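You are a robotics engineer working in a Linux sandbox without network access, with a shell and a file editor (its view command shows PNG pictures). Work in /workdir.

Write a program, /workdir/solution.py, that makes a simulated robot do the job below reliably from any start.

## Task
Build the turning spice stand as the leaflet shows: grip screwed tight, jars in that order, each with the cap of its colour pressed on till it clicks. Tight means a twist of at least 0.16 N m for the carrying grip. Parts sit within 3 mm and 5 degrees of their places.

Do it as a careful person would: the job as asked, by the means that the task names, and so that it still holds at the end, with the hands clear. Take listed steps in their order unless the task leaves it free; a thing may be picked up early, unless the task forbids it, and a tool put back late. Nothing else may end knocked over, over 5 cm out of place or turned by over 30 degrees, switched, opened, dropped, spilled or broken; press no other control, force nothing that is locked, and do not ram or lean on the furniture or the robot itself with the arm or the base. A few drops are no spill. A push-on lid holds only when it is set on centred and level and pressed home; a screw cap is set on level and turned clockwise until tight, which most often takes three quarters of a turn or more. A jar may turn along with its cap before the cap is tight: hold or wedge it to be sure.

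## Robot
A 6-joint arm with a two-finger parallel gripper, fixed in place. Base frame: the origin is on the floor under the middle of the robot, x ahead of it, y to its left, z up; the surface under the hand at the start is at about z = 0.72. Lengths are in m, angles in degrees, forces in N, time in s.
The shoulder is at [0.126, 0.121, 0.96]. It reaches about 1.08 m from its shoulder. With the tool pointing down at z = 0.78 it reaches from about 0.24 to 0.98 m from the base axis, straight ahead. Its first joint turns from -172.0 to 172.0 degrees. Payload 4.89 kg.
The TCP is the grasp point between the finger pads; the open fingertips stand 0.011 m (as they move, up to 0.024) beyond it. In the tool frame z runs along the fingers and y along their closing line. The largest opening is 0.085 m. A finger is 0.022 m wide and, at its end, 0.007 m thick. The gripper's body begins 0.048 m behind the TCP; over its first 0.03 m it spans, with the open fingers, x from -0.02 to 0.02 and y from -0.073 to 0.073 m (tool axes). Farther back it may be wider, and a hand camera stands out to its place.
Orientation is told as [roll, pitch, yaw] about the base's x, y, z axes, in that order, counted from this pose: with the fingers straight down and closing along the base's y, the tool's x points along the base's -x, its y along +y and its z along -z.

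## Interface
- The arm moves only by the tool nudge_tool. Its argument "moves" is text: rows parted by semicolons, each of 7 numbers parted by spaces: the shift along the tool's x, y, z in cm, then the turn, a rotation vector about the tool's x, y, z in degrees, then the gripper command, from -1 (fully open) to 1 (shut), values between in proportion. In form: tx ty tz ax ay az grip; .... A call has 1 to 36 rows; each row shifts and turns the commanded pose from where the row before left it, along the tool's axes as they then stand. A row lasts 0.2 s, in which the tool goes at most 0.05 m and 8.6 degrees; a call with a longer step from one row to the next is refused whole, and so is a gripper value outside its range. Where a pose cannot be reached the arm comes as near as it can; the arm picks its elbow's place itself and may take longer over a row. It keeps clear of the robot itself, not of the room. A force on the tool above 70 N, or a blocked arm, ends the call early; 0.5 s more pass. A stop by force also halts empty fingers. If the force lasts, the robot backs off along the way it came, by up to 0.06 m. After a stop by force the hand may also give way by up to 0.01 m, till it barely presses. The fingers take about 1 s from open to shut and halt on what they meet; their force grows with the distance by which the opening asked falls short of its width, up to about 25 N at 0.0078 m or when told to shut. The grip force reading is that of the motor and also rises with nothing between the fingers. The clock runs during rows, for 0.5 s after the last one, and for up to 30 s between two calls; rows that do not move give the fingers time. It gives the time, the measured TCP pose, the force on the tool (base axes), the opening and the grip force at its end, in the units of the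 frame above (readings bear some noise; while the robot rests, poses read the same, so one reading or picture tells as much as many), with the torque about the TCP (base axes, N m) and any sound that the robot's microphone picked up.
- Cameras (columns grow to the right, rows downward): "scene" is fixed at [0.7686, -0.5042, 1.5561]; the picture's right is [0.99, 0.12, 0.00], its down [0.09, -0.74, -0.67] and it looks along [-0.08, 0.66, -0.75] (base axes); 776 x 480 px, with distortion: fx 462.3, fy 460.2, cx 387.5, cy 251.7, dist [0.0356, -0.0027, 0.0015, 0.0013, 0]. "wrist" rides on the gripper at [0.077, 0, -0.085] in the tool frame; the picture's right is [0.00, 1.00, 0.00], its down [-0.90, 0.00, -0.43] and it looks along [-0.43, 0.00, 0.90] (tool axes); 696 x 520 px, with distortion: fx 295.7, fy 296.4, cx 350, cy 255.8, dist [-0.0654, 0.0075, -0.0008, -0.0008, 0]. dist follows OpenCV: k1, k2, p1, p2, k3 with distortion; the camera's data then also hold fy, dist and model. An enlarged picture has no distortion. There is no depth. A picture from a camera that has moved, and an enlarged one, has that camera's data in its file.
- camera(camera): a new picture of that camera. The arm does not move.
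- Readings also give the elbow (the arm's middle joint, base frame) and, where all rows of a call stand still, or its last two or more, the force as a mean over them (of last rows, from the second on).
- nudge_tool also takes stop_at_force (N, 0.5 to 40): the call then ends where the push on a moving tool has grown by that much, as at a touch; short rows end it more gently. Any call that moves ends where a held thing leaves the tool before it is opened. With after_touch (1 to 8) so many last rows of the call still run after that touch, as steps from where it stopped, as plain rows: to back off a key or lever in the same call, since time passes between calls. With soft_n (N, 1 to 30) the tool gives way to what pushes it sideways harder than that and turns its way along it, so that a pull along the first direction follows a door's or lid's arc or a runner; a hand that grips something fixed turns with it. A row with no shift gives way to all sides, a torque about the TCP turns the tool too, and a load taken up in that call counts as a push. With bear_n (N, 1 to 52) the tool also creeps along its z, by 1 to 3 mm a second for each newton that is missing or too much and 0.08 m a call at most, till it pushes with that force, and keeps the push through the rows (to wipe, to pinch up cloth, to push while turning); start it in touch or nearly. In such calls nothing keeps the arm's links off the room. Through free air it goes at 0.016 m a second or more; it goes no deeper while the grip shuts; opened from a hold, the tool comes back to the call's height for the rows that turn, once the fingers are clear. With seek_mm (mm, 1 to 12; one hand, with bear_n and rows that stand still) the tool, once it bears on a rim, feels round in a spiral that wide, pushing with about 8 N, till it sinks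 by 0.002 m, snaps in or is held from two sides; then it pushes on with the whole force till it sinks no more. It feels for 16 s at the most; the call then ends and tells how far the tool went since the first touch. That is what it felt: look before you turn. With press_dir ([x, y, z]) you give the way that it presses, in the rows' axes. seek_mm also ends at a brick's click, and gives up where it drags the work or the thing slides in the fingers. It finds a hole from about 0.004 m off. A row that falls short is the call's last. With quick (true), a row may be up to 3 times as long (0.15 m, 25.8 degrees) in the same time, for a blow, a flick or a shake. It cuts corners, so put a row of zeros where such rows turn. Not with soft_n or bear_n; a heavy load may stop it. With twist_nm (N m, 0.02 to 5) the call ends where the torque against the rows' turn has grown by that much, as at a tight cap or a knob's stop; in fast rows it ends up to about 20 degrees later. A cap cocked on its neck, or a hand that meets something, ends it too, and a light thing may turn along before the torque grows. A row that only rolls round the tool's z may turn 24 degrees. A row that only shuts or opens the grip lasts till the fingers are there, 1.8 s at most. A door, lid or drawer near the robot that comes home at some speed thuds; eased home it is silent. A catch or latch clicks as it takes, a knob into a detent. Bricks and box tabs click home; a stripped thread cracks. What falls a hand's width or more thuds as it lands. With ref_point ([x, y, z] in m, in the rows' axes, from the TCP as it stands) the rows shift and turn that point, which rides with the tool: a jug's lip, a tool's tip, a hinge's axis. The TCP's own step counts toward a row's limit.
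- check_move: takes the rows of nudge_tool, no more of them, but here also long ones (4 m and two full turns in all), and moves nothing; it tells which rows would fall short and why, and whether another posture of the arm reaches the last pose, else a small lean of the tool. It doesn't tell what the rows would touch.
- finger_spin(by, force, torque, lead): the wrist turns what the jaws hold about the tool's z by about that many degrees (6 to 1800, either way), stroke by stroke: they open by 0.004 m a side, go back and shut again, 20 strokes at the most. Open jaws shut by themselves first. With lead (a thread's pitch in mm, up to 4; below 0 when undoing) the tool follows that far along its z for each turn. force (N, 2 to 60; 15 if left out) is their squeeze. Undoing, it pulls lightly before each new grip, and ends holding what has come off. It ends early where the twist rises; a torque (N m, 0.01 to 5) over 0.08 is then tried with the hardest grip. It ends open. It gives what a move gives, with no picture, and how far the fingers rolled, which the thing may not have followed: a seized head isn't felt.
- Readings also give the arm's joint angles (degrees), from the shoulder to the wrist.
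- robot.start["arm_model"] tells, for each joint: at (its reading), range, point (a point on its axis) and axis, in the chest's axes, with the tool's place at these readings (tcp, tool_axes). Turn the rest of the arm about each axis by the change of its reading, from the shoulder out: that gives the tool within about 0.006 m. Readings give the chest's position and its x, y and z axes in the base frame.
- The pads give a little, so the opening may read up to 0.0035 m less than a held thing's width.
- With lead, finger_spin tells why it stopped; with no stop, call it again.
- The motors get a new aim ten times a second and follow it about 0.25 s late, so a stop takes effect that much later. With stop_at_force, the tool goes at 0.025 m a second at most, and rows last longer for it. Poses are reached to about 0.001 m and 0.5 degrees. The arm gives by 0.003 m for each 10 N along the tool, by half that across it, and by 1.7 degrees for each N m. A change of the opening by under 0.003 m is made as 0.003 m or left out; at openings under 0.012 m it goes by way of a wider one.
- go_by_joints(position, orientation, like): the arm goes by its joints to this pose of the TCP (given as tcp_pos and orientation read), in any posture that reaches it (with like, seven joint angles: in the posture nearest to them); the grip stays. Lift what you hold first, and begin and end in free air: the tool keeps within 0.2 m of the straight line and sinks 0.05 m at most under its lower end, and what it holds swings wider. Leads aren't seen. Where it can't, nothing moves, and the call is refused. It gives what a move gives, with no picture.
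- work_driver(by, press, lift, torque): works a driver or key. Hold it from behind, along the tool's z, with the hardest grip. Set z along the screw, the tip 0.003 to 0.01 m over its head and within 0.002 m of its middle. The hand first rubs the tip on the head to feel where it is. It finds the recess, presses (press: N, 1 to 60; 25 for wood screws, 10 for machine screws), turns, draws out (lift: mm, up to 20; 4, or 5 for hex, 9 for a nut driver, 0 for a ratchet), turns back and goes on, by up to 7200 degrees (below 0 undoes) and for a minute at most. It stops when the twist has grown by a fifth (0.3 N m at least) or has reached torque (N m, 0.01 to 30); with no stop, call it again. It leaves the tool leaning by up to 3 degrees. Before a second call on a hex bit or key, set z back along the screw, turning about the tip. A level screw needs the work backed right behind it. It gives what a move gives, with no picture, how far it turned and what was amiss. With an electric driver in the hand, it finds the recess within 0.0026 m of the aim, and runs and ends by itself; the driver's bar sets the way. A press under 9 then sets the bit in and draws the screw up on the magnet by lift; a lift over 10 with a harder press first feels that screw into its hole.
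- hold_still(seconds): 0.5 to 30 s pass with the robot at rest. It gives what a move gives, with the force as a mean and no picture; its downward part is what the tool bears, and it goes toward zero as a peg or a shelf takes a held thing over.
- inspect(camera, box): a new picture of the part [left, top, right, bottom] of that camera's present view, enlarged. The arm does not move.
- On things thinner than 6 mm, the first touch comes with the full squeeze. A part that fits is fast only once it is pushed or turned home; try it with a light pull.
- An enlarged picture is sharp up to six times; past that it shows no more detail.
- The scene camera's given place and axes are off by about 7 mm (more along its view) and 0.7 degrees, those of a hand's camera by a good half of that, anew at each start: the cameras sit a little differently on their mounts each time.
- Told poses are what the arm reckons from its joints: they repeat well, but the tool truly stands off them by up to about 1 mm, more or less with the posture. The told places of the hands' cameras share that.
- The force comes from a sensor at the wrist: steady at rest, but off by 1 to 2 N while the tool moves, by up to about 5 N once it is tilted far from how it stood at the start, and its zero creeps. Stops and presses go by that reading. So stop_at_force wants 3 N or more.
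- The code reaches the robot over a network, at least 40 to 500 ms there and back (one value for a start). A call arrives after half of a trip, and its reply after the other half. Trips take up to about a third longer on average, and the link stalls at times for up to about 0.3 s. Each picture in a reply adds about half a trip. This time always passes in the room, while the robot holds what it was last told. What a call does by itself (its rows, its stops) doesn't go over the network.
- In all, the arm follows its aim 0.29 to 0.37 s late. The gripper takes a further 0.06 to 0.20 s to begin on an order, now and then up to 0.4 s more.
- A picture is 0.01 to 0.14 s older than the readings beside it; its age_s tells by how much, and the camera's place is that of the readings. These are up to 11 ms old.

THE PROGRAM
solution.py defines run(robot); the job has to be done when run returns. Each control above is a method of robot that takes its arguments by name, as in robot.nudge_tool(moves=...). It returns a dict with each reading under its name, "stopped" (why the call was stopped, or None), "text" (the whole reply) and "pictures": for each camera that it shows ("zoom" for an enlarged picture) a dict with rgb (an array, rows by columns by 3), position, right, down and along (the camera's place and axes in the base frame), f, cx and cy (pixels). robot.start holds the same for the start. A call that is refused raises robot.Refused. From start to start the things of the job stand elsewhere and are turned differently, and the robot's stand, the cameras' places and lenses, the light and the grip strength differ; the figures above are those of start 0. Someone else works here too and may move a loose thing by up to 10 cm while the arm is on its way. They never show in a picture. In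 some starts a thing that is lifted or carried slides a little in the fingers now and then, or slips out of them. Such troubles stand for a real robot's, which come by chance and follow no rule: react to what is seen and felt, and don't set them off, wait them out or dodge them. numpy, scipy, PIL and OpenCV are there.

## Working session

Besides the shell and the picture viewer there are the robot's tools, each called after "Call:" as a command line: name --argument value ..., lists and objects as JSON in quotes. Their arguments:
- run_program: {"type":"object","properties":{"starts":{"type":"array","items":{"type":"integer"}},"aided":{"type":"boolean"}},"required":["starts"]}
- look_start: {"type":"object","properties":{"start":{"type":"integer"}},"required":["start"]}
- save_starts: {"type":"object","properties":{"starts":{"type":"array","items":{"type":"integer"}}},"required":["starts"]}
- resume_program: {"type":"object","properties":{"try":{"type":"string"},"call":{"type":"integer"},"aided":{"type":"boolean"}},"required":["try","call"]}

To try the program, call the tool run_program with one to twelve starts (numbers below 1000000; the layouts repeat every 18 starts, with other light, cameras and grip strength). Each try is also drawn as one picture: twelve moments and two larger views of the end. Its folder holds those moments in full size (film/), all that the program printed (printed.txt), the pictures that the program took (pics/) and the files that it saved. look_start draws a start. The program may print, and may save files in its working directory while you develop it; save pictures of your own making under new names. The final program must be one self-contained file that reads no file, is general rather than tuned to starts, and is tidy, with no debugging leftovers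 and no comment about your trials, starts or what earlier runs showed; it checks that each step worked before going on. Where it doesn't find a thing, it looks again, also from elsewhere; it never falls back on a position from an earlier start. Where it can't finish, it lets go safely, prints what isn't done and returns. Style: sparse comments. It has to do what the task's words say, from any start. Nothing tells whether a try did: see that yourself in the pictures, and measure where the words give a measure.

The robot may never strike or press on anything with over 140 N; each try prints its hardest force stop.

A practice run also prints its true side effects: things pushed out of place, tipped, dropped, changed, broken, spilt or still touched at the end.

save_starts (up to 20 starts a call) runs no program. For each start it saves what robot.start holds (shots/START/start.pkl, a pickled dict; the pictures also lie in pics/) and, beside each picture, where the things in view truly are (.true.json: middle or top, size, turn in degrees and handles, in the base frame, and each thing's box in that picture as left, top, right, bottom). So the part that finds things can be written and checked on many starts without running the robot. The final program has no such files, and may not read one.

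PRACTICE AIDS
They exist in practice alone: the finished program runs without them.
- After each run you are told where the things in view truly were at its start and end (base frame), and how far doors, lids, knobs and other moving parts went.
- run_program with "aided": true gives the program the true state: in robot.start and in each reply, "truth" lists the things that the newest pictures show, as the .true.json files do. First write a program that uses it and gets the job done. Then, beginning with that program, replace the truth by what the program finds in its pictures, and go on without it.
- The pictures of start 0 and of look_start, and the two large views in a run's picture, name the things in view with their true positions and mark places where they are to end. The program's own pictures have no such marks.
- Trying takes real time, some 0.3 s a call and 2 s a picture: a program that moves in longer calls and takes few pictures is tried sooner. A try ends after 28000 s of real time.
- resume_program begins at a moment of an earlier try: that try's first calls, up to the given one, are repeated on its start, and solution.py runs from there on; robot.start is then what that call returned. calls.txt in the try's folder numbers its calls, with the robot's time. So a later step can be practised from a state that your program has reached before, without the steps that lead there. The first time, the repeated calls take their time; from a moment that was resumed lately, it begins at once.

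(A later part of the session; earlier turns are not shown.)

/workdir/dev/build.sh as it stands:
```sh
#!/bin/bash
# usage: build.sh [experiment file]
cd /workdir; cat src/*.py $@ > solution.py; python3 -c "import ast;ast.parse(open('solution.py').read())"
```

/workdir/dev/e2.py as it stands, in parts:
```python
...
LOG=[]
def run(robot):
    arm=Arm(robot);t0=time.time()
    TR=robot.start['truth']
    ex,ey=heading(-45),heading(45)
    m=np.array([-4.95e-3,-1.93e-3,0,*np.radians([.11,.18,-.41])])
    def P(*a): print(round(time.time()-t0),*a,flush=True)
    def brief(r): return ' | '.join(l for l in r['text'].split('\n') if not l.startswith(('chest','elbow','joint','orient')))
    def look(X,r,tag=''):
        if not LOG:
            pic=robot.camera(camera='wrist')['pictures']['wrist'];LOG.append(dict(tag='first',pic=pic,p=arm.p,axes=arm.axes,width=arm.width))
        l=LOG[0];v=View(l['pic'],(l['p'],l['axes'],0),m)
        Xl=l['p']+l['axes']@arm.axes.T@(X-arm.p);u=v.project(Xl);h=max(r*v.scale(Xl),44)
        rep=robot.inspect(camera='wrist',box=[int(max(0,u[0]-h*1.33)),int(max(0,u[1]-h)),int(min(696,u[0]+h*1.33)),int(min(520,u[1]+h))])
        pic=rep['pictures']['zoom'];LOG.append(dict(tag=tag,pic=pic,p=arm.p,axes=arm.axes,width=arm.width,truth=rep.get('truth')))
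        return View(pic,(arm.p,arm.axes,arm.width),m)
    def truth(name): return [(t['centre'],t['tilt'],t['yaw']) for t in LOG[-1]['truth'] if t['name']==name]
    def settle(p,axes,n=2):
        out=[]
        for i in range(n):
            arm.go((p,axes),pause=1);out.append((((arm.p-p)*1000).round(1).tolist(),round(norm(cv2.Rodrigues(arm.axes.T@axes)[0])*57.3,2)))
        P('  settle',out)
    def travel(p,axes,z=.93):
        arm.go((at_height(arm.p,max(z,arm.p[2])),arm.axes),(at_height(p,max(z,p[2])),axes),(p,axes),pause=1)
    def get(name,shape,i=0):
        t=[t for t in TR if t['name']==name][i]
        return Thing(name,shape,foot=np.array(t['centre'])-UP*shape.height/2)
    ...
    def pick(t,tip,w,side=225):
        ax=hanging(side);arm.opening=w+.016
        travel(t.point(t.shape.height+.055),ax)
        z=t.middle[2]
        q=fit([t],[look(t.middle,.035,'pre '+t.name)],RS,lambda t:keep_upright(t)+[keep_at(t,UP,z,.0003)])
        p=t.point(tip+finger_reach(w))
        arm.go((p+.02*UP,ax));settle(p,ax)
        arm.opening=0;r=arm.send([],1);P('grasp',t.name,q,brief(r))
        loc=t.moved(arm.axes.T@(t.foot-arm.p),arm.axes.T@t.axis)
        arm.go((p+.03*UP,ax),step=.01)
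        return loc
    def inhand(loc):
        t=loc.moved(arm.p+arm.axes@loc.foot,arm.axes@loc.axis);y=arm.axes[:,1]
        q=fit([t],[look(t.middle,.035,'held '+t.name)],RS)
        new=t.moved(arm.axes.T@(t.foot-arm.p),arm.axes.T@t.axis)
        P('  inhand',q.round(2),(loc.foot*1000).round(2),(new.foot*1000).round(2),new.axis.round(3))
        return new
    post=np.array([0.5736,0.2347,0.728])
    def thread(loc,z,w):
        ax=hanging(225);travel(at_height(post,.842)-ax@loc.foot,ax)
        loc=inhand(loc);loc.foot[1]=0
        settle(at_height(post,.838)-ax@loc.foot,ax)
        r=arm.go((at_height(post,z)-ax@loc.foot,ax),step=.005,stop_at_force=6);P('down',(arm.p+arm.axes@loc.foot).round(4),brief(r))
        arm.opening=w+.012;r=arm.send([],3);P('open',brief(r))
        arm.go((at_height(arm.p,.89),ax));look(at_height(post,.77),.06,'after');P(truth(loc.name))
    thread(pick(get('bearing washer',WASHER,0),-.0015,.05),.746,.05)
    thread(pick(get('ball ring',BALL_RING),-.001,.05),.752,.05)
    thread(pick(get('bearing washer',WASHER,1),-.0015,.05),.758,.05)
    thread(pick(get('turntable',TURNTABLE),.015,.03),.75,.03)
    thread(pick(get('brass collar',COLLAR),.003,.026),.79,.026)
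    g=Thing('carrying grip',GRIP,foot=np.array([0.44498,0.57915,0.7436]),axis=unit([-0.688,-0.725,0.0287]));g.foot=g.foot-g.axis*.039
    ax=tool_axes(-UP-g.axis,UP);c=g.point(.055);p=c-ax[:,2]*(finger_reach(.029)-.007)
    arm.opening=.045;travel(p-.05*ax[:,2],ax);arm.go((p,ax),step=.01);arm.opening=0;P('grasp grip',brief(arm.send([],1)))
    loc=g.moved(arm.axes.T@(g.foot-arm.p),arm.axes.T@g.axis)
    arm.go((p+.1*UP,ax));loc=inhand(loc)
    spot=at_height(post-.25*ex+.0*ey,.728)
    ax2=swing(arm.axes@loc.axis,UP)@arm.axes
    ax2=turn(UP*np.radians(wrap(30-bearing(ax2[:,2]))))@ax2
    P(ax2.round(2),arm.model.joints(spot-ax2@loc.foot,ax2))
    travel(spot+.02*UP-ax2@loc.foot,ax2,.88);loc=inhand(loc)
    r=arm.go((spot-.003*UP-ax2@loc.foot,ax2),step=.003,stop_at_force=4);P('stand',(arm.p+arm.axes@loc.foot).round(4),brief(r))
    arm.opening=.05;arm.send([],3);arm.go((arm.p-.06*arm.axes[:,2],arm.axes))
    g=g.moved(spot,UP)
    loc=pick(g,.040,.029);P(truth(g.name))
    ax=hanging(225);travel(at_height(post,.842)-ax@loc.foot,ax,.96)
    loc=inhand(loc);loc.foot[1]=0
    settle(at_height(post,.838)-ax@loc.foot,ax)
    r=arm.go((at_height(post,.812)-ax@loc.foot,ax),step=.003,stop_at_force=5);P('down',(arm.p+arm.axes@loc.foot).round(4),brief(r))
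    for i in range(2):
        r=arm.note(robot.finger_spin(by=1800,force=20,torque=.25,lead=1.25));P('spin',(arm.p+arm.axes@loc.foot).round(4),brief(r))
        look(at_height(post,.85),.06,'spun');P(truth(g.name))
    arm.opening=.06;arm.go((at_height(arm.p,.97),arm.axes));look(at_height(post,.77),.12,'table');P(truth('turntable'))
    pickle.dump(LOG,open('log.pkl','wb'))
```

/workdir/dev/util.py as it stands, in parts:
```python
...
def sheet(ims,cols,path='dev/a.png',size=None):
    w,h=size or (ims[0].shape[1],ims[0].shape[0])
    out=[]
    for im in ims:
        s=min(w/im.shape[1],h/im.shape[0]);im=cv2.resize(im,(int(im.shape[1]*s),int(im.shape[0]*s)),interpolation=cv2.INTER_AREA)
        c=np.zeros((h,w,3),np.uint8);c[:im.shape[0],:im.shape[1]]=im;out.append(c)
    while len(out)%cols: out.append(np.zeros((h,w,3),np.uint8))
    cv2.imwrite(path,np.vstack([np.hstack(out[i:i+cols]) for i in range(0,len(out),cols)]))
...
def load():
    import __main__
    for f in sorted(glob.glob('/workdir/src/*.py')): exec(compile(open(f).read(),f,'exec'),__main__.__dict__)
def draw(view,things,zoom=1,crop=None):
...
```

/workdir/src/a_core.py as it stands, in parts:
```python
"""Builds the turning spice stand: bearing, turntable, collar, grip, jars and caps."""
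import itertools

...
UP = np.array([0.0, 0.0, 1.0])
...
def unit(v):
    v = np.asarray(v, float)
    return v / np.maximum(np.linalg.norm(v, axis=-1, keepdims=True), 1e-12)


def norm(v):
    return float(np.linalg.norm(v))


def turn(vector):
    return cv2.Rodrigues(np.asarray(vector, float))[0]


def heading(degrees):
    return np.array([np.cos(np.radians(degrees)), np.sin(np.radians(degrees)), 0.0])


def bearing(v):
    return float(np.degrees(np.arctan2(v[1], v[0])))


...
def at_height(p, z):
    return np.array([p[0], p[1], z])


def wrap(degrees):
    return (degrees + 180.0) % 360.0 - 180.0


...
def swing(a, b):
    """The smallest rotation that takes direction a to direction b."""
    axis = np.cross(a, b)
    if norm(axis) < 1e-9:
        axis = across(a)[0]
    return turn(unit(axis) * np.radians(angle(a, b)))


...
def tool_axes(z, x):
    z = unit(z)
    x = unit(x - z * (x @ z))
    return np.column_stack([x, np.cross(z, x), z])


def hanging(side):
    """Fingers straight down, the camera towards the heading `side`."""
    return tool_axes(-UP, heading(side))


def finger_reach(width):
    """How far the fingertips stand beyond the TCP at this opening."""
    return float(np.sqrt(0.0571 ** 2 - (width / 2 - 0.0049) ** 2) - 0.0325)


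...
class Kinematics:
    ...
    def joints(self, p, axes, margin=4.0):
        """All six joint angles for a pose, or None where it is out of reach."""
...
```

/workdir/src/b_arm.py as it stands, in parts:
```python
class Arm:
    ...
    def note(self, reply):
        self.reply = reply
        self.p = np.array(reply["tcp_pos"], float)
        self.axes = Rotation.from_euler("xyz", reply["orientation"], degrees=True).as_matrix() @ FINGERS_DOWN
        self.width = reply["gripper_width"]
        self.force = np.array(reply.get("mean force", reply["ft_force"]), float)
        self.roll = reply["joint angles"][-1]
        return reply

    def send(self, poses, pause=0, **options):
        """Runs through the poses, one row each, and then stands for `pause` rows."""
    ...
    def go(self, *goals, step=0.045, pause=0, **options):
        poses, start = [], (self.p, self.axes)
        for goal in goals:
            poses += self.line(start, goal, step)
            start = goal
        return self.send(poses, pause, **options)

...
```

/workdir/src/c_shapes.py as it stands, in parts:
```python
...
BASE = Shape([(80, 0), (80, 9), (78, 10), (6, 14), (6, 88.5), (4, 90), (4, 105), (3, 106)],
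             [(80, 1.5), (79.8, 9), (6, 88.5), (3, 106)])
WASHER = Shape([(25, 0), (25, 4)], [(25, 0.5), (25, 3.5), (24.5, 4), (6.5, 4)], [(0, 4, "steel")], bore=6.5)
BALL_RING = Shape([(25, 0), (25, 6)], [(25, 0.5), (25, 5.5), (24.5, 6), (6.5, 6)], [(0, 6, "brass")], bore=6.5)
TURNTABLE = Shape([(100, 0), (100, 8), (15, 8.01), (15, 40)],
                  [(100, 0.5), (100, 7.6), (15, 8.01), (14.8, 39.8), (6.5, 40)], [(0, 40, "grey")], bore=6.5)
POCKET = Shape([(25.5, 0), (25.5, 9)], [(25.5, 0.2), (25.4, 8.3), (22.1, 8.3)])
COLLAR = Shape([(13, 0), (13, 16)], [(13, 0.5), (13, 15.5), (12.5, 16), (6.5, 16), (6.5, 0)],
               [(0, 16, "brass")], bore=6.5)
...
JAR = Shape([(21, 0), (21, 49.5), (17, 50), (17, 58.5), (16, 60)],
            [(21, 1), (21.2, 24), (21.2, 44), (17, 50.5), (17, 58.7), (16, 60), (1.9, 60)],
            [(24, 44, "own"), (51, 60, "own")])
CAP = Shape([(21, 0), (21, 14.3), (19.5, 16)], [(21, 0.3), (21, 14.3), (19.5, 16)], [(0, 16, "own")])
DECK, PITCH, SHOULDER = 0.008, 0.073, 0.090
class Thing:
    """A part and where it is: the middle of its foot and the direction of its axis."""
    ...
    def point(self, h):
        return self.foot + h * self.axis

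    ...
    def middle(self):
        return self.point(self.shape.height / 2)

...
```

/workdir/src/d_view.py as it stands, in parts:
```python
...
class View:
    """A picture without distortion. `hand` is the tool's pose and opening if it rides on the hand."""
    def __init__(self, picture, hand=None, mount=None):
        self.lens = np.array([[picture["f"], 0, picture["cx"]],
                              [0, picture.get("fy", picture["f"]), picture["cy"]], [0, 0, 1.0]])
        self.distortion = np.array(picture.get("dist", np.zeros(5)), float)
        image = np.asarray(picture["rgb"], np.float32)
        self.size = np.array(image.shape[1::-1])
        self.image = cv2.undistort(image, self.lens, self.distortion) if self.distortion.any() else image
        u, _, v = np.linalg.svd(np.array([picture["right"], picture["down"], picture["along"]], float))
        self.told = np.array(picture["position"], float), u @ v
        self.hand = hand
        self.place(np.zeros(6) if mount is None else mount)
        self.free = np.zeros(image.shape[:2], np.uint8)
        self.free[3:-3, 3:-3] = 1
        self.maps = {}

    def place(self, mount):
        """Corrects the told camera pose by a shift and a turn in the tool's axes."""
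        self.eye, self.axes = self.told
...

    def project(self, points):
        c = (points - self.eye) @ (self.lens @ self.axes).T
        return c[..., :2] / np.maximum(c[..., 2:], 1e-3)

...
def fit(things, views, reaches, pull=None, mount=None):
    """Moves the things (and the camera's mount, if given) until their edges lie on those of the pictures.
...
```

View /workdir/dev/a.png

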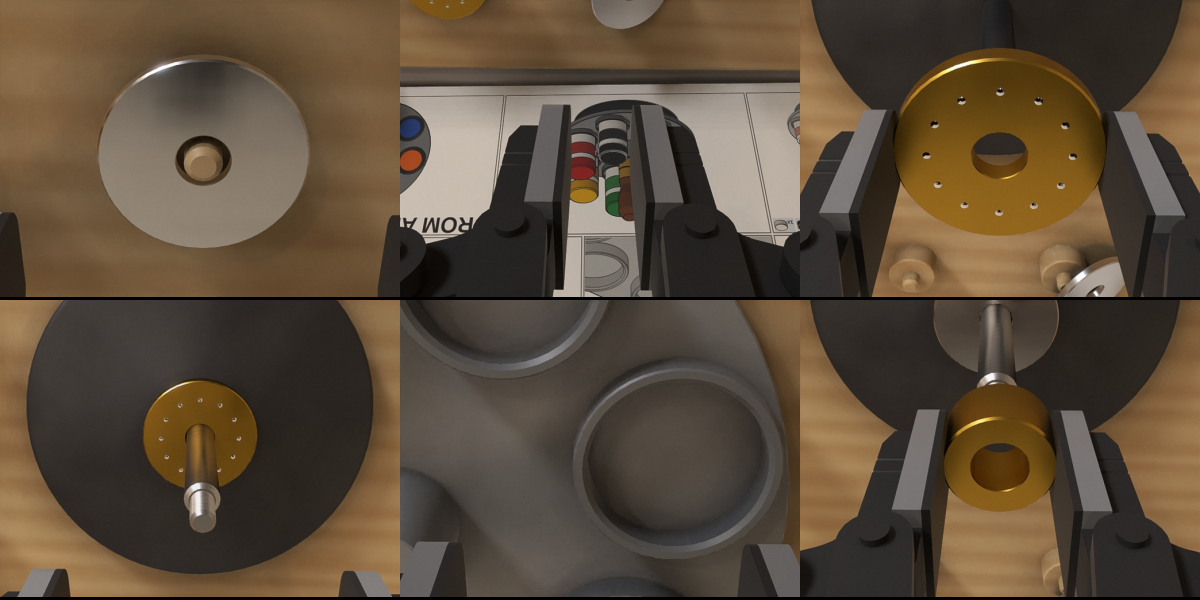

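```bash
cd /workdir; python3 - <<'E'
s=open('dev/e2.py').read()
s=s.replace('''        z=t.middle[2]
        q=fit([t],[look(t.middle,.035,'pre '+t.name)],RS,''','''        z=t.middle[2];v=look(t.middle,.035,'pre '+t.name)
        c=[np.array(x[0]) for x in truth(t.name)]
        if len(c)==1 and norm(c[0]-t.middle)>.006:
            P('moved',c);t.foot=c[0]-UP*t.shape.height/2;return pick(t,tip,w,side)
        q=fit([t],[v],RS,''')
s=s.replace("P('grasp',t.name,q,brief(r))","P('grasp',t.name,q,arm.width)")
s=s.replace("        arm.go((p+.03*UP,ax),step=.01)\n","        arm.go((p+.03*UP,ax),step=.01);P('lifted',arm.width,arm.force)\n")
s=s.replace("r=arm.send([],3);P('open',brief(r))","r=arm.send([],3)")
a=s.index("    thread(pick(get('bearing washer',WASHER,0)");b=s.index("    g=Thing(")
s=s[:a]+'''    def err(p,ax): return ((arm.p-p)*1000).round(1).tolist(),np.degrees(cv2.Rodrigues(ax.T@arm.axes)[0]).ravel().round(2).tolist()
    p=at_height(post,.9);ax=hanging(225);arm.go((p,ax),pause=1);P('acc',err(p,ax))
    for i in range(3): arm.send([],2);P('still',err(p,ax))
    prev=p
    for d in ([0,0,.03],[0,0,0],[.0003,0,0],[.0006,0,0],[.0009,0,0],[.0009,.0005,0],[.05,.05,0],[0,0,0],[0,0,-.02],[0,0,-.021]):
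        arm.p,arm.axes=prev,ax;prev=p+d;arm.go((prev,ax),pause=1,step=.01);P('tracked',d,err(prev,ax))
    thread(pick(get('bearing washer',WASHER,0),-.003,.05),.77,.05)
    thread(pick(get('ball ring',BALL_RING),-.001,.05),.77,.05)
    thread(pick(get('bearing washer',WASHER,1),-.0015,.05),.77,.05)
    thread(pick(get('turntable',TURNTABLE),.015,.03),.75,.03)
    thread(pick(get('brass collar',COLLAR),.003,.026),.79,.026)
'''+s[b:]
s=s.replace("ax=tool_axes(-UP-g.axis,UP);","ax=tool_axes(-UP*1.2-g.axis,-UP);")
s=s.replace("    arm.opening=.045;travel(p-.05","    ax=swing(UP,UP)@ax if False else tool_axes(-UP-g.axis@turn(UP*.2),UP);p=c-ax[:,2]*(finger_reach(.029)-.007);P(arm.model.joints(p,ax))\n    arm.opening=.045;travel(p-.05")
s=s.replace("wrap(30-bearing(ax2[:,2]))","wrap(60-bearing(ax2[:,2]))")
s=s.replace("    pickle.dump(LOG","""    yaw=truth('turntable')[0][2];v=look(at_height(post,.77),.12,'table')
    def pockets(v,z):
        best=max((sum(fit([Thing('p',POCKET,foot=at_height(post,z)+PITCH*heading(a+k*360/7))],[v],[.0005])[0] for k in range(7)),a) for a in np.arange(0,51.5,1));return best
    for k,(jar,cap) in enumerate((('chilli jar','red jar cap'),('salt jar','white jar cap'))):
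        arm.go((at_height(post,.97),hanging(225)));v=look(at_height(post,.77),.12,'table');b=pockets(v,truth('turntable')[0][0][2]-.012);P('pockets',b,truth('turntable'))
        a=b[1]+(3+k)*360/7;ax=hanging(a);zd=truth('turntable')[0][0][2]-.012
        loc=pick(get(jar,JAR),.025,.042);goal=at_height(post,zd)+PITCH*heading(a)
        travel(goal+.03*UP-ax@loc.foot,ax,1.0);loc=inhand(loc);loc.foot[1]=0
        settle(goal+.013*UP-ax@loc.foot,ax,1)
        r=arm.go((goal-.004*UP-ax@loc.foot,ax),step=.003,stop_at_force=5);P('down',(arm.p+arm.axes@loc.foot-goal).round(4),brief(r))
        arm.opening=.05;arm.send([],2);arm.go((arm.p+.07*UP,ax),step=.02)
        j=Thing(jar,JAR,foot=goal.copy());P(fit([j],[look(j.point(.05),.04,'jar')],RS,keep_upright),j.foot-goal,truth(jar),truth('turntable'))
        loc=pick(get(cap,CAP),.003,.042)
        travel(j.point(.11)-ax@loc.foot,ax,.96);look(j.point(.09),.06,'capview');loc=inhand(loc);loc.foot[1]=0
        settle(j.point(.064)-ax@loc.foot,ax,1)
        for F in (5,10,10,15):
            r=arm.go((j.point(.040)-ax@loc.foot,ax),step=.001,stop_at_force=F) if k==0 else arm.send([],5,bear_n=F*2)
            P('press',F,(arm.p+arm.axes@loc.foot-j.foot).round(4),brief(r))
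        arm.opening=.05;arm.send([],2);arm.go((arm.p+.06*UP,ax),step=.02);look(j.point(.05),.04,'capped');P(truth(cap),truth(jar),truth('turntable'))
        arm.go((at_height(arm.p,.97),ax))
    pickle.dump(LOG""")
s=s.replace("def run(robot):","def run(robot):\n    try: run2(robot)\n    finally:\n        pickle.dump(LOG,open('log.pkl','wb'));print(' '*2500)\ndef run2(robot):")
open('dev/e2.py','w').write(s)
E
dev/build.sh dev/e2.py
```

```text
(no output)
```

Call:
run_program --starts '[14]' --aided true

```text
start 14: the program ran to its end; ended at 400 s after 191 calls; force stops 0; side effects: none; picture: runs/005_start14/film.png
truly, at the start (base frame, m): bearing washer middle [0.658, 0.375, 0.742], turned -45.0 degrees; ball ring middle [0.718, 0.315, 0.743], turned -45.0 degrees; bearing washer middle [0.515, 0.536, 0.742], turned -45.0 degrees; turntable middle [0.336, 0.446, 0.748], turned -68.0 degrees; brass collar middle [0.373, 0.711, 0.736], turned -2.0 degrees; salt jar middle [0.875, 0.193, 0.758], turned -30.0 degrees; pepper jar middle [0.6, -0.005, 0.75], turned -148.0 degrees; chilli jar middle [0.796, 0.171, 0.758], turned 164.0 degrees; curry jar middle [0.81, 0.271, 0.758], turned 42.0 degrees; thyme jar middle [0.699, 0.15, 0.758], turned -122.0 degrees; ginger jar middle [0.973, 0.057, 0.758], turned 155.0 degrees; toothpick jar middle [0.91, 0.013, 0.758], turned -141.0 degrees; carrying grip middle [0.445, 0.578, 0.743], turned 46.0 degrees; white jar cap middle [0.755, 0.057, 0.736], turned -45.0 degrees; black jar cap middle [0.449, 0.068, 0.728], turned -60.0 degrees; red jar cap middle [0.746, -0.074, 0.736], turned -180.0 degrees
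truly, at the end (base frame, m): turntable middle [0.574, 0.235, 0.78], turned -66.0 degrees; brass collar middle [0.574, 0.235, 0.808], turned -1.0 degrees; salt jar middle [0.555, 0.163, 0.798], turned -2.0 degrees; pepper jar middle [0.6, -0.005, 0.75], turned -148.0 degrees; chilli jar middle [0.507, 0.206, 0.798], turned 144.0 degrees; curry jar middle [0.81, 0.271, 0.758], turned 42.0 degrees; thyme jar middle [0.699, 0.15, 0.758], turned -122.0 degrees; ginger jar middle [0.973, 0.057, 0.758], turned 155.0 degrees; toothpick jar middle [0.91, 0.013, 0.758], turned -141.0 degrees; carrying grip middle [0.573, 0.234, 0.856], turned 49.0 degrees; white jar cap middle [0.555, 0.163, 0.828], turned -26.0 degrees; black jar cap middle [0.449, 0.068, 0.728], turned -60.0 degrees; red jar cap middle [0.507, 0.206, 0.828], turned 158.0 degrees; yellow jar cap middle [0.63, 0.12, 0.736], turned 112.0 degrees; green jar cap middle [0.867, -0.042, 0.736], turned 126.0 degrees; orange jar cap middle [0.693, 0.028, 0.736], turned -105.0 degrees
```

```bash
cd /workdir; cut -c1-620 runs/005*start14/printed.txt | grep -v settle | sed 's/wrist_torque/tq/; s/gripper_width/w/; s/finger_force/ff/; s/tcp_pos/p/; s/ft_force/f/; s/the force on the tool changed.*got/F/'
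```

```text
2 acc ([0.6, 0.3, -0.2], [-0.1, -0.2, -0.2])
3 still ([0.5, 0.4, 0.0], [-0.1, -0.2, -0.2])
4 still ([0.5, 0.4, 0.0], [-0.1, -0.2, -0.2])
5 still ([0.5, 0.4, 0.0], [-0.1, -0.2, -0.2])
8 tracked [0, 0, 0.03] ([0.1, 0.1, 0.4], [-0.1, -0.2, -0.2])
10 tracked [0, 0, 0] ([0.3, 0.5, 0.2], [-0.1, -0.2, -0.2])
11 tracked [0.0003, 0, 0] ([-0.1, 0.5, 0.2], [-0.1, -0.2, -0.2])
12 tracked [0.0006, 0, 0] ([-0.4, 0.5, 0.2], [-0.1, -0.2, -0.2])
14 tracked [0.0009, 0, 0] ([0.2, 0.1, 0.3], [-0.1, -0.2, -0.2])
15 tracked [0.0009, 0.0005, 0] ([-0.1, 0.8, 0.2], [-0.1, -0.2, -0.2])
17 tracked [0.05, 0.05, 0] ([-0.3, 0.2, -0.3], [-0.1, -0.1, -0.2])
20 tracked [0, 0, 0] ([0.9, 0.9, 0.4], [-0.1, -0.2, -0.2])
22 tracked [0, 0, -0.02] ([1.1, 0.7, 0.0], [-0.1, -0.1, -0.2])
23 tracked [0, 0, -0.021] ([0.9, 0.7, 0.1], [-0.1, -0.2, -0.2])
36 grasp bearing washer [0.95981575] 0.05
39 lifted 0.05 [ 1.  -0.8 -1.2]
47   inhand [0.98] [-0.1  -0.05 18.21] [-0.12 -0.21 17.04] [ 0.001 -0.002 -1.   ]
60 down [0.5737 0.2353 0.7709] time: 40.0 | p: [0.5737, 0.2352, 0.7879] | f: [0.3, -1.4, -0.7] | tq: [0.21, 0.04, -0.01] | w: 0.05 | ff: 28.4
66 [([0.573, 0.234, 0.748], 0, -44.0), ([0.515, 0.536, 0.742], 0, -45.0)]
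77 grasp ball ring [0.59360305] 0.05
80 lifted 0.05 [ 0.7 -0.5 -0.6]
87   inhand [0.97] [ 0.03  0.86 19.87] [ 0.72 -0.02 18.41] [-0.002 -0.008 -1.   ]
97 down [0.5733 0.235  0.7712] time: 62.0 | p: [0.5738, 0.2356, 0.7896] | f: [3.4, -2.4, 0.6] | tq: [0.07, 0.0, 0.01] | w: 0.05 | ff: 28.5
103 [([0.574, 0.234, 0.753], 0, -47.0)]
115 grasp bearing washer [0.964525] 0.05
117 lifted 0.05 [-0.8 -0.2 -0.8]
126   inhand [0.98] [ 0.14 -0.45 19.04] [ 0.97  0.2  18.05] [-0.009 -0.005 -1.   ]
138 down [0.574  0.2349 0.7706] time: 85.5 | p: [0.5746, 0.2355, 0.7887] | f: [0.7, -0.5, -0.8] | tq: [0.07, 0.12, 0.01] | w: 0.05 | ff: 28.3
143 [([0.573, 0.234, 0.748], 0, -44.0), ([0.574, 0.234, 0.758], 0, -45.0)]
153 grasp turntable [0.91703571] 0.0275
155 lifted 0.0275 [-0.1  0.  -3.7]
164   inhand [0.89] [-2.700e-01 -1.000e-02  3.913e+01] [-0.28  0.33 38.79] [-0.014 -0.002 -1.   ]
179 down [0.5741 0.2342 0.7652] time: 108.3 | p: [0.574, 0.2342, 0.804] | f: [0.3, 0.7, -2.4] | tq: [0.23, 0.0, 0.0] | w: 0.0275 | ff: 28.8 | stopped in row 17: F
186 [([0.573, 0.233, 0.78], 0, -68.0)]
198 grasp brass collar [0.86630329] 0.0259
200 lifted 0.0259 [-0.2 -0.6 -1.4]
209   inhand [0.98] [ 0.15 -0.6  26.98] [ 0.36  0.12 25.64] [ 0.005  0.002 -1.   ]
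220 down [0.5735 0.235  0.8015] time: 131.9 | p: [0.5738, 0.2354, 0.8271] | f: [0.6, -0.9, 0.8] | tq: [0.11, 0.04, 0.02] | w: 0.0259 | ff: 28.9 | stopped in row 10: F
226 [([0.573, 0.234, 0.808], 0, -2.0)]
226 [  48.96934885   49.00228752  115.46538384  207.79114978   99.65691764
 -169.91461695]
238 grasp grip time: 144.6 | p: [0.4249, 0.5606, 0.756] | f: [-1.6, 1.2, 2.8] | mean force: [-1.23, 0.98, 2.62] | tq: [-0.25, 0.02, -0.16] | w: 0.0301 | ff: 28.8
241   inhand [0.33] [ 37.52 -11.01  55.21] [38.92 -9.9  52.82] [-0.739  0.17  -0.651]
241 [[-0.51 -0.77  0.38]
 [-0.44  0.61  0.66]
 [-0.74  0.17 -0.65]] [ 22.09608323  42.88358388 144.81664968 230.27885275  62.2200086
 -13.96262413]
253   inhand [0.34] [38.92 -9.9  52.82] [34.88 -9.12 57.85] [-0.64   0.149 -0.754]
256 stand [0.3975 0.4123 0.7295] time: 155.1 | p: [0.3864, 0.3951, 0.7945] | f: [0.8, -1.3, 2.6] | tq: [-0.1, 0.12, 0.12] | w: 0.0301 | ff: 28.5 | stopped in row 8: F
265 moved [array([0.389, 0.416, 0.767])]
274 grasp carrying grip [0.52071198] 0.0295
276 lifted 0.0295 [ 0.7 -0.4 -0.9]
276 [([0.389, 0.416, 0.767], 0, -129.0)]
283   inhand [0.72] [ 0.36 -0.1  63.95] [ 1.370e+00 -4.000e-02  6.218e+01] [-0.015  0.009 -1.   ]
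290 down [0.5733 0.2346 0.8325] time: 177.3 | p: [0.5745, 0.2356, 0.8947] | f: [-0.3, -1.3, 0.3] | tq: [0.04, 0.06, -0.01] | w: 0.0295 | ff: 29.0 | stopped in row 4: F
434 spin [0.5742 0.2354 0.8304] time: 243.6 | p: [0.5734, 0.2343, 0.8926] | f: [0.5, -1.1, -0.7] | mean force: [0.33, -0.9, -0.59] | tq: [0.17, 0.08, 0.0] | w: 0.0445 | ff: 0.0 | fingers rolled: 1090.0 | strokes: 7
437 [([0.573, 0.234, 0.858], 0, -136.0)]
542 spin [0.5732 0.2359 0.8298] time: 292.2 | p: [0.573, 0.2346, 0.892] | f: [0.3, -0.9, -0.1] | mean force: [0.29, -1.04, -0.23] | tq: [0.14, 0.04, 0.0] | w: 0.0445 | ff: 0.1 | fingers rolled: 486.0 | strokes: 5 | stopped: the twist at the wrist rose to the torque asked for
544 [([0.573, 0.234, 0.856], 0, 49.0)]
547 [([0.573, 0.234, 0.78], 0, -68.0)]
554 pockets (np.float64(4.307827338820155), np.float64(48.0)) [([0.573, 0.234, 0.78], 0, -68.0)]
566 grasp chilli jar [0.8439652] 0.0416
569 lifted 0.0416 [ 0.  -0.2 -0.7]
578   inhand [0.87] [ 0.71 -0.24 46.85] [ 1.36  0.33 45.63] [-0.007 -0.002 -1.   ]
584 down [-0.      0.0001  0.0014] time: 316.1 | p: [0.5072, 0.2076, 0.815] | f: [0.0, -0.9, 1.0] | tq: [0.15, -0.03, 0.01] | w: 0.0416 | ff: 28.0 | stopped in row 6: F
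590 [0.83268457] [8.20433452e-05 8.11338481e-05 8.11615168e-04] [([0.505, 0.206, 0.798], 0, 142.0)] [([0.574, 0.234, 0.78], 0, -67.0)]
603 grasp red jar cap [0.93679981] 0.0419
605 lifted 0.0419 [-0.1 -1.1 -0.5]
615   inhand [0.94] [ 0.14 -0.31 26.03] [ 0.76  0.18 24.94] [-0.01   0.002 -1.   ]
625 press 5 [-0.0001  0.      0.0528] time: 338.8 | p: [0.5068, 0.2074, 0.8466] | f: [0.1, -0.8, 2.9] | tq: [0.08, 0.07, 0.01] | w: 0.0419 | ff: 28.6 | stopped in row 14: F
631 press 10 [-0.0006 -0.0003  0.0518] time: 340.8 | p: [0.5063, 0.207, 0.8456] | f: [0.0, 0.2, 2.5] | tq: [-0.02, -0.06, 0.0] | w: 0.0419 | ff: 27.9 | heard: snap | stopped in row 7: F
635 press 10 [ 0.     -0.0002  0.0515] time: 342.7 | p: [0.5069, 0.2072, 0.8453] | f: [0.2, -0.9, 2.5] | tq: [0.11, 0.04, 0.01] | w: 0.0419 | ff: 28.6 | stopped in row 6: F
643 press 15 [-0.0002 -0.0005  0.0512] time: 345.0 | p: [0.5066, 0.2068, 0.845] | f: [0.1, -0.8, 2.1] | tq: [0.06, 0.09, 0.0] | w: 0.0419 | ff: 28.2 | stopped in row 8: F
648 [([0.507, 0.207, 0.828], 0, 157.0)] [([0.507, 0.207, 0.798], 0, 143.0)] [([0.574, 0.234, 0.78], 0, -67.0)]
652 pockets (np.float64(3.2813002120746337), np.float64(48.0)) [([0.574, 0.234, 0.78], 0, -67.0)]
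663 grasp salt jar [0.85919669] 0.0416
666 lifted 0.0416 [ 0.  -1.3 -0.7]
676   inhand [0.85] [ 0.42 -0.23 47.05] [ 3.500e-01 -4.000e-02  4.627e+01] [ 0.003 -0.007 -1.   ]
684 down [ 0.0005 -0.      0.0004] time: 369.1 | p: [0.5537, 0.1647, 0.8147] | f: [0.6, -0.9, 0.6] | tq: [0.1, 0.08, 0.02] | w: 0.0416 | ff: 28.0 | stopped in row 6: F
689 [0.84554013] [ 0.00070378 -0.00095071  0.00122963] [([0.554, 0.163, 0.798], 0, -2.0)] [([0.574, 0.234, 0.78], 0, -67.0)]
701 grasp white jar cap [0.96810036] 0.0419
704 lifted 0.0419 [ 0.6 -1.   0.1]
713   inhand [0.88] [ 1.    0.64 24.93] [ 1.54 -0.65 22.46] [-0.002 -0.004 -1.   ]
720 press 5 [ 0.0007 -0.001   0.0516] time: 389.7 | p: [0.5548, 0.1642, 0.8433] | f: [-0.5, -2.0, 7.7] | mean force: [0.18, -1.13, 2.79] | tq: [0.09, 0.03, 0.01] | w: 0.0416 | ff: 27.2
726 press 10 [ 0.0007 -0.0017  0.0501] time: 391.5 | p: [0.5548, 0.1636, 0.8418] | f: [-1.0, -2.7, 18.8] | mean force: [-1.17, -2.76, 16.44] | tq: [0.03, 0.09, 0.06] | w: 0.0416 | ff: 26.9 | heard: snap
732 press 10 [ 0.001  -0.0016  0.05  ] time: 393.2 | p: [0.5551, 0.1636, 0.8417] | f: [-1.2, -2.1, 19.6] | mean force: [-1.31, -2.28, 19.42] | tq: [0.03, 0.11, 0.05] | w: 0.0416 | ff: 26.5
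738 press 15 [ 0.0015 -0.0017  0.0469] time: 394.9 | p: [0.5556, 0.1636, 0.8386] | f: [-2.5, -2.1, 29.2] | mean force: [-2.42, -1.96, 26.11] | tq: [-0.02, 0.25, 0.14] | w: 0.0412 | ff: 27.1
746 [([0.555, 0.163, 0.828], 0, -26.0)] [([0.555, 0.163, 0.798], 0, -2.0)] [([0.574, 0.235, 0.78], 0, -66.0)]
                                                                                                                                                                                                                                                                                                                                                                                                                                                                                                                                                                                                                                            
```

```bash
cd /workdir; cat > dev/cal3.py <<'E'
from util import *;load()
L=pickle.load(open('runs/003_start14/log.pkl','rb'))
ex,ey=heading(-45),heading(45)
for idx,label in ((range(16),'all'),(range(0,12,2),'wide'),(range(1,12,2),'zoom'),((2,6,8,10),'wide4')):
  for only in (0,1):
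    V=[View(L[i]['pic'],(L[i]['p'],L[i]['axes'],0)) for i in idx]
    ring=Thing('r',BALL_RING,foot=np.array([.718,.315,.74]));w1=Thing('w',WASHER,foot=np.array([.658,.375,.74]));w2=Thing('w',WASHER,foot=np.array([.515,.536,.74]))
    base=Thing('b',BASE,foot=at_height(ring.foot-.045*ex-.16*ey,.728));m=np.zeros(6)
    T=[base] if only else [base,ring,w1,w2]
    q=fit(T,V,[.008]*4+[.004]*4+[.002]*4+[.001]*4+[.0005]*4,keep_upright,m)
    print(label,q.round(2),(m[:3]*1000).round(2),np.degrees(m[3:]).round(2),base.foot.round(4),[round(t.foot[2],4) for t in T[1:]])
m=np.load('dev/m14.npy')
L2=pickle.load(open('runs/005_start14/log.pkl','rb'))
S={'bearing washer':WASHER,'ball ring':BALL_RING,'brass collar':COLLAR,'turntable':TURNTABLE,'red jar cap':CAP,'white jar cap':CAP,'chilli jar':JAR,'salt jar':JAR}
for l in L2:
    if l['tag'][:3]=='pre' and l['tag'][4:] in S:
        n=l['tag'][4:];v=View(l['pic'],(l['p'],l['axes'],0),m)
        c=min((np.array(t['centre']) for t in l['truth'] if t['name']==n),key=lambda c:norm(c-l['p']))
        t=Thing(n,S[n],foot=c-UP*S[n].height/2);q=fit([t],[v],[.003,.003,.002,.002,.001,.001,.0005,.0005,.0003],keep_upright)
        print(n,q.round(2),((t.middle-c)*1000).round(1),round(norm(v.eye-c),3))
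E
python3 dev/cal3.py
```

```text
all [0.89 0.8  0.68 0.78] [-4.51 -1.9   0.67] [ 0.11  0.04 -0.4 ] [0.5736 0.2348 0.7278] [np.float64(0.7404), np.float64(0.7405), np.float64(0.7404)]
all [0.88] [-4.58 -1.75  0.52] [ 0.15  0.07 -0.38] [0.5736 0.2348 0.7278] []
wide [0.87 0.75 0.68 0.79] [-4.67 -1.36  0.38] [ 0.14  0.07 -0.18] [0.5737 0.2348 0.7279] [np.float64(0.7405), np.float64(0.7405), np.float64(0.7411)]
wide [0.87] [-4.69 -1.48  0.3 ] [ 0.12  0.07 -0.23] [0.5737 0.2348 0.7279] []
zoom [0.93 0.7  0.65 0.  ] [-4.48 -1.52  0.44] [ 0.16  0.06 -0.19] [0.5736 0.2348 0.7279] [np.float64(0.7401), np.float64(0.7407), np.float64(0.74)]
zoom [0.93] [-4.51 -1.84  0.45] [ 0.19  0.07 -0.52] [0.5736 0.2348 0.7278] []
wide4 [0.85 0.78 0.68 0.77] [-4.63 -1.44  0.39] [ 0.12  0.06 -0.21] [0.5736 0.2349 0.7279] [np.float64(0.7405), np.float64(0.7402), np.float64(0.7412)]
wide4 [0.85] [-4.69 -1.41  0.35] [ 0.13  0.07 -0.24] [0.5736 0.2349 0.7279] []
bearing washer [0.96] [0.8 1.2 1.4] 0.158
ball ring [0.93] [1.2 1.4 1.2] 0.16
bearing washer [0.96] [0.2 0.8 1.3] 0.159
turntable [0.89] [-0.   0.6  1.4] 0.175
brass collar [0.91] [0.1 0.2 1.4] 0.166
chilli jar [0.85] [0.7 1.2 1.4] 0.185
red jar cap [0.94] [0.7 0.8 1.3] 0.166
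salt jar [0.85] [0.2 0.9 1.6] 0.186
white jar cap [0.97] [0.7 0.6 1.4] 0.163
```

```bash
cd /workdir; cat > src/b_hand.py <<'E'


def bar(start, end, thickness, xs, spacing):
    """Points on the four long edges and the ends of a bar that lies in the tool's y-z plane."""
    start, end = np.array(start), np.array(end)
    side = unit(end - start)[::-1] * [1, -1] * thickness / 2

    def steps(low, high, length):
        return np.linspace(low, high, int(np.ceil(length / spacing)) + 1)

    s, t, x = np.meshgrid(steps(0, 1, norm(end - start)), steps(-1, 1, thickness), steps(*xs, xs[1] - xs[0]))
    outer = (s % 1 == 0) | (np.abs(t) == 1) | (x == xs[0]) | (x == xs[1])
    return np.column_stack([x[outer], start + s[outer, None] * (end - start) + t[outer, None] * side])


@functools.lru_cache(maxsize=None)
def hand_parts(millimetres):
    """The hand at this opening as convex clouds of points in the tool's frame; the pads come first."""
    half, tip = millimetres / 2000, finger_reach(millimetres / 1000)
    joint, heel = (half + 0.0085, tip - 0.0445), (half + 0.0255, tip - 0.051)
    crank = (0.051 + 0.27 * half, -0.069 - 0.5 * half)
    finger = [bar((half + 0.0037, tip), (half + 0.0037, tip - 0.038), 0.0074, (-0.011, 0.011), 0.0075),
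              bar((half + 0.0098, tip - 0.006), (half + 0.0098, tip - 0.038), 0.005, (-0.008, 0.008), 0.011),
              bar((half + 0.002, tip - 0.043), (heel[0] + 0.005, heel[1]), 0.014, (-0.0135, 0.0135), 0.015),
              bar(heel, crank, 0.013, (-0.0135, 0.0135), 0.015),
              bar((joint[0] + 0.003, joint[1] + 0.004), (0.0127, -0.075), 0.013, (-0.0195, 0.0195), 0.02)]
    body = [bar((0, -0.049), (0, -0.075), 0.05, (-0.019, 0.019), 0.013),
            bar((0, -0.072), (0, -0.1), 0.13, (-0.015, 0.015), 0.03),
            bar((0, -0.072), (0, -0.115), 0.044, (-0.062, -0.03), 0.022),
            bar((0, -0.079), (0, -0.118), 0.032, (0.063, 0.104), 0.02)]
    t, z = np.meshgrid(np.radians(np.arange(0, 360, 24)), np.linspace(-0.072, -0.19, 7))
    barrel = np.column_stack([0.039 * np.cos(t.ravel()), 0.041 * np.sin(t.ravel()), z.ravel()])
    return [part * [1, sign, 1] for part in finger for sign in (1, -1)] + body + [barrel]


def hand_points(opening):
    return np.vstack(hand_parts(round(opening * 1000)))
E
sed -i 's/^import itertools/import functools\nimport itertools/' src/a_core.py
python3 - <<'E'
s=open('/workdir/src/d_view.py').read()
s=s.replace('''        self.maps = {}
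''','''        self.maps = {}
        if hand is not None:
            self.hide_hand()
''')
s=s.replace('''    def project(self, points):''','''    def hide(self, points, grow=3):
        ahead = points[(points - self.eye) @ self.axes[2] > 0.008]
        if len(ahead) > 2:
            hull = cv2.convexHull(self.project(ahead).clip(-9000, 9000).astype(np.int32))
            cv2.fillConvexPoly(self.free, hull, 0)
            cv2.polylines(self.free, [hull], True, 0, grow)

    def hide_hand(self):
        p, axes, opening = self.hand
        parts = hand_parts(round(opening * 1000))
        for part in parts[:-2] + parts[-1:]:
            self.hide(p + part @ axes.T, 5)

    def project(self, points):''')
open('/workdir/src/d_view.py','w').write(s)
E
cat > dev/hand.py <<'E'
from util import *;load()
L=pickle.load(open('runs/003_start14/log.pkl','rb'));L2=pickle.load(open('runs/005_start14/log.pkl','rb'))
m=np.array([-4.6e-3,-1.45e-3,.4e-3,*np.radians([.13,.07,-.22])])
out=[]
for l in (L[0],[l for l in L2 if l['tag']=='held chilli jar'][0]):
    v=View(l['pic'],(l['p'],l['axes'],l['width']),m);im=draw(v,[]);im=(255*(im/255.)**.6).astype(np.uint8)
    cv2.drawContours(im,cv2.findContours(v.free,1,1)[0],-1,(255,255,0),1);out.append(im)
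for l in L[37:39]:
    v=View(l['pic']);im=draw(v,[]);im=(255*(im/255.)**.6).astype(np.uint8);sh=np.array([-7,-3])
    for part in hand_parts(round(l['width']*1000)):
        cv2.polylines(im,[cv2.convexHull((v.project(l['p']+part@l['axes'].T)+sh).astype(np.int32))],True,(255,255,0),1)
    out.append(cv2.resize(im[70:370,200:600],None,fx=1.74,fy=1.74))
print(len(hand_points(.05)))
sheet(out,2,size=(600,450))
E
python3 dev/hand.py
```

```text
559
```

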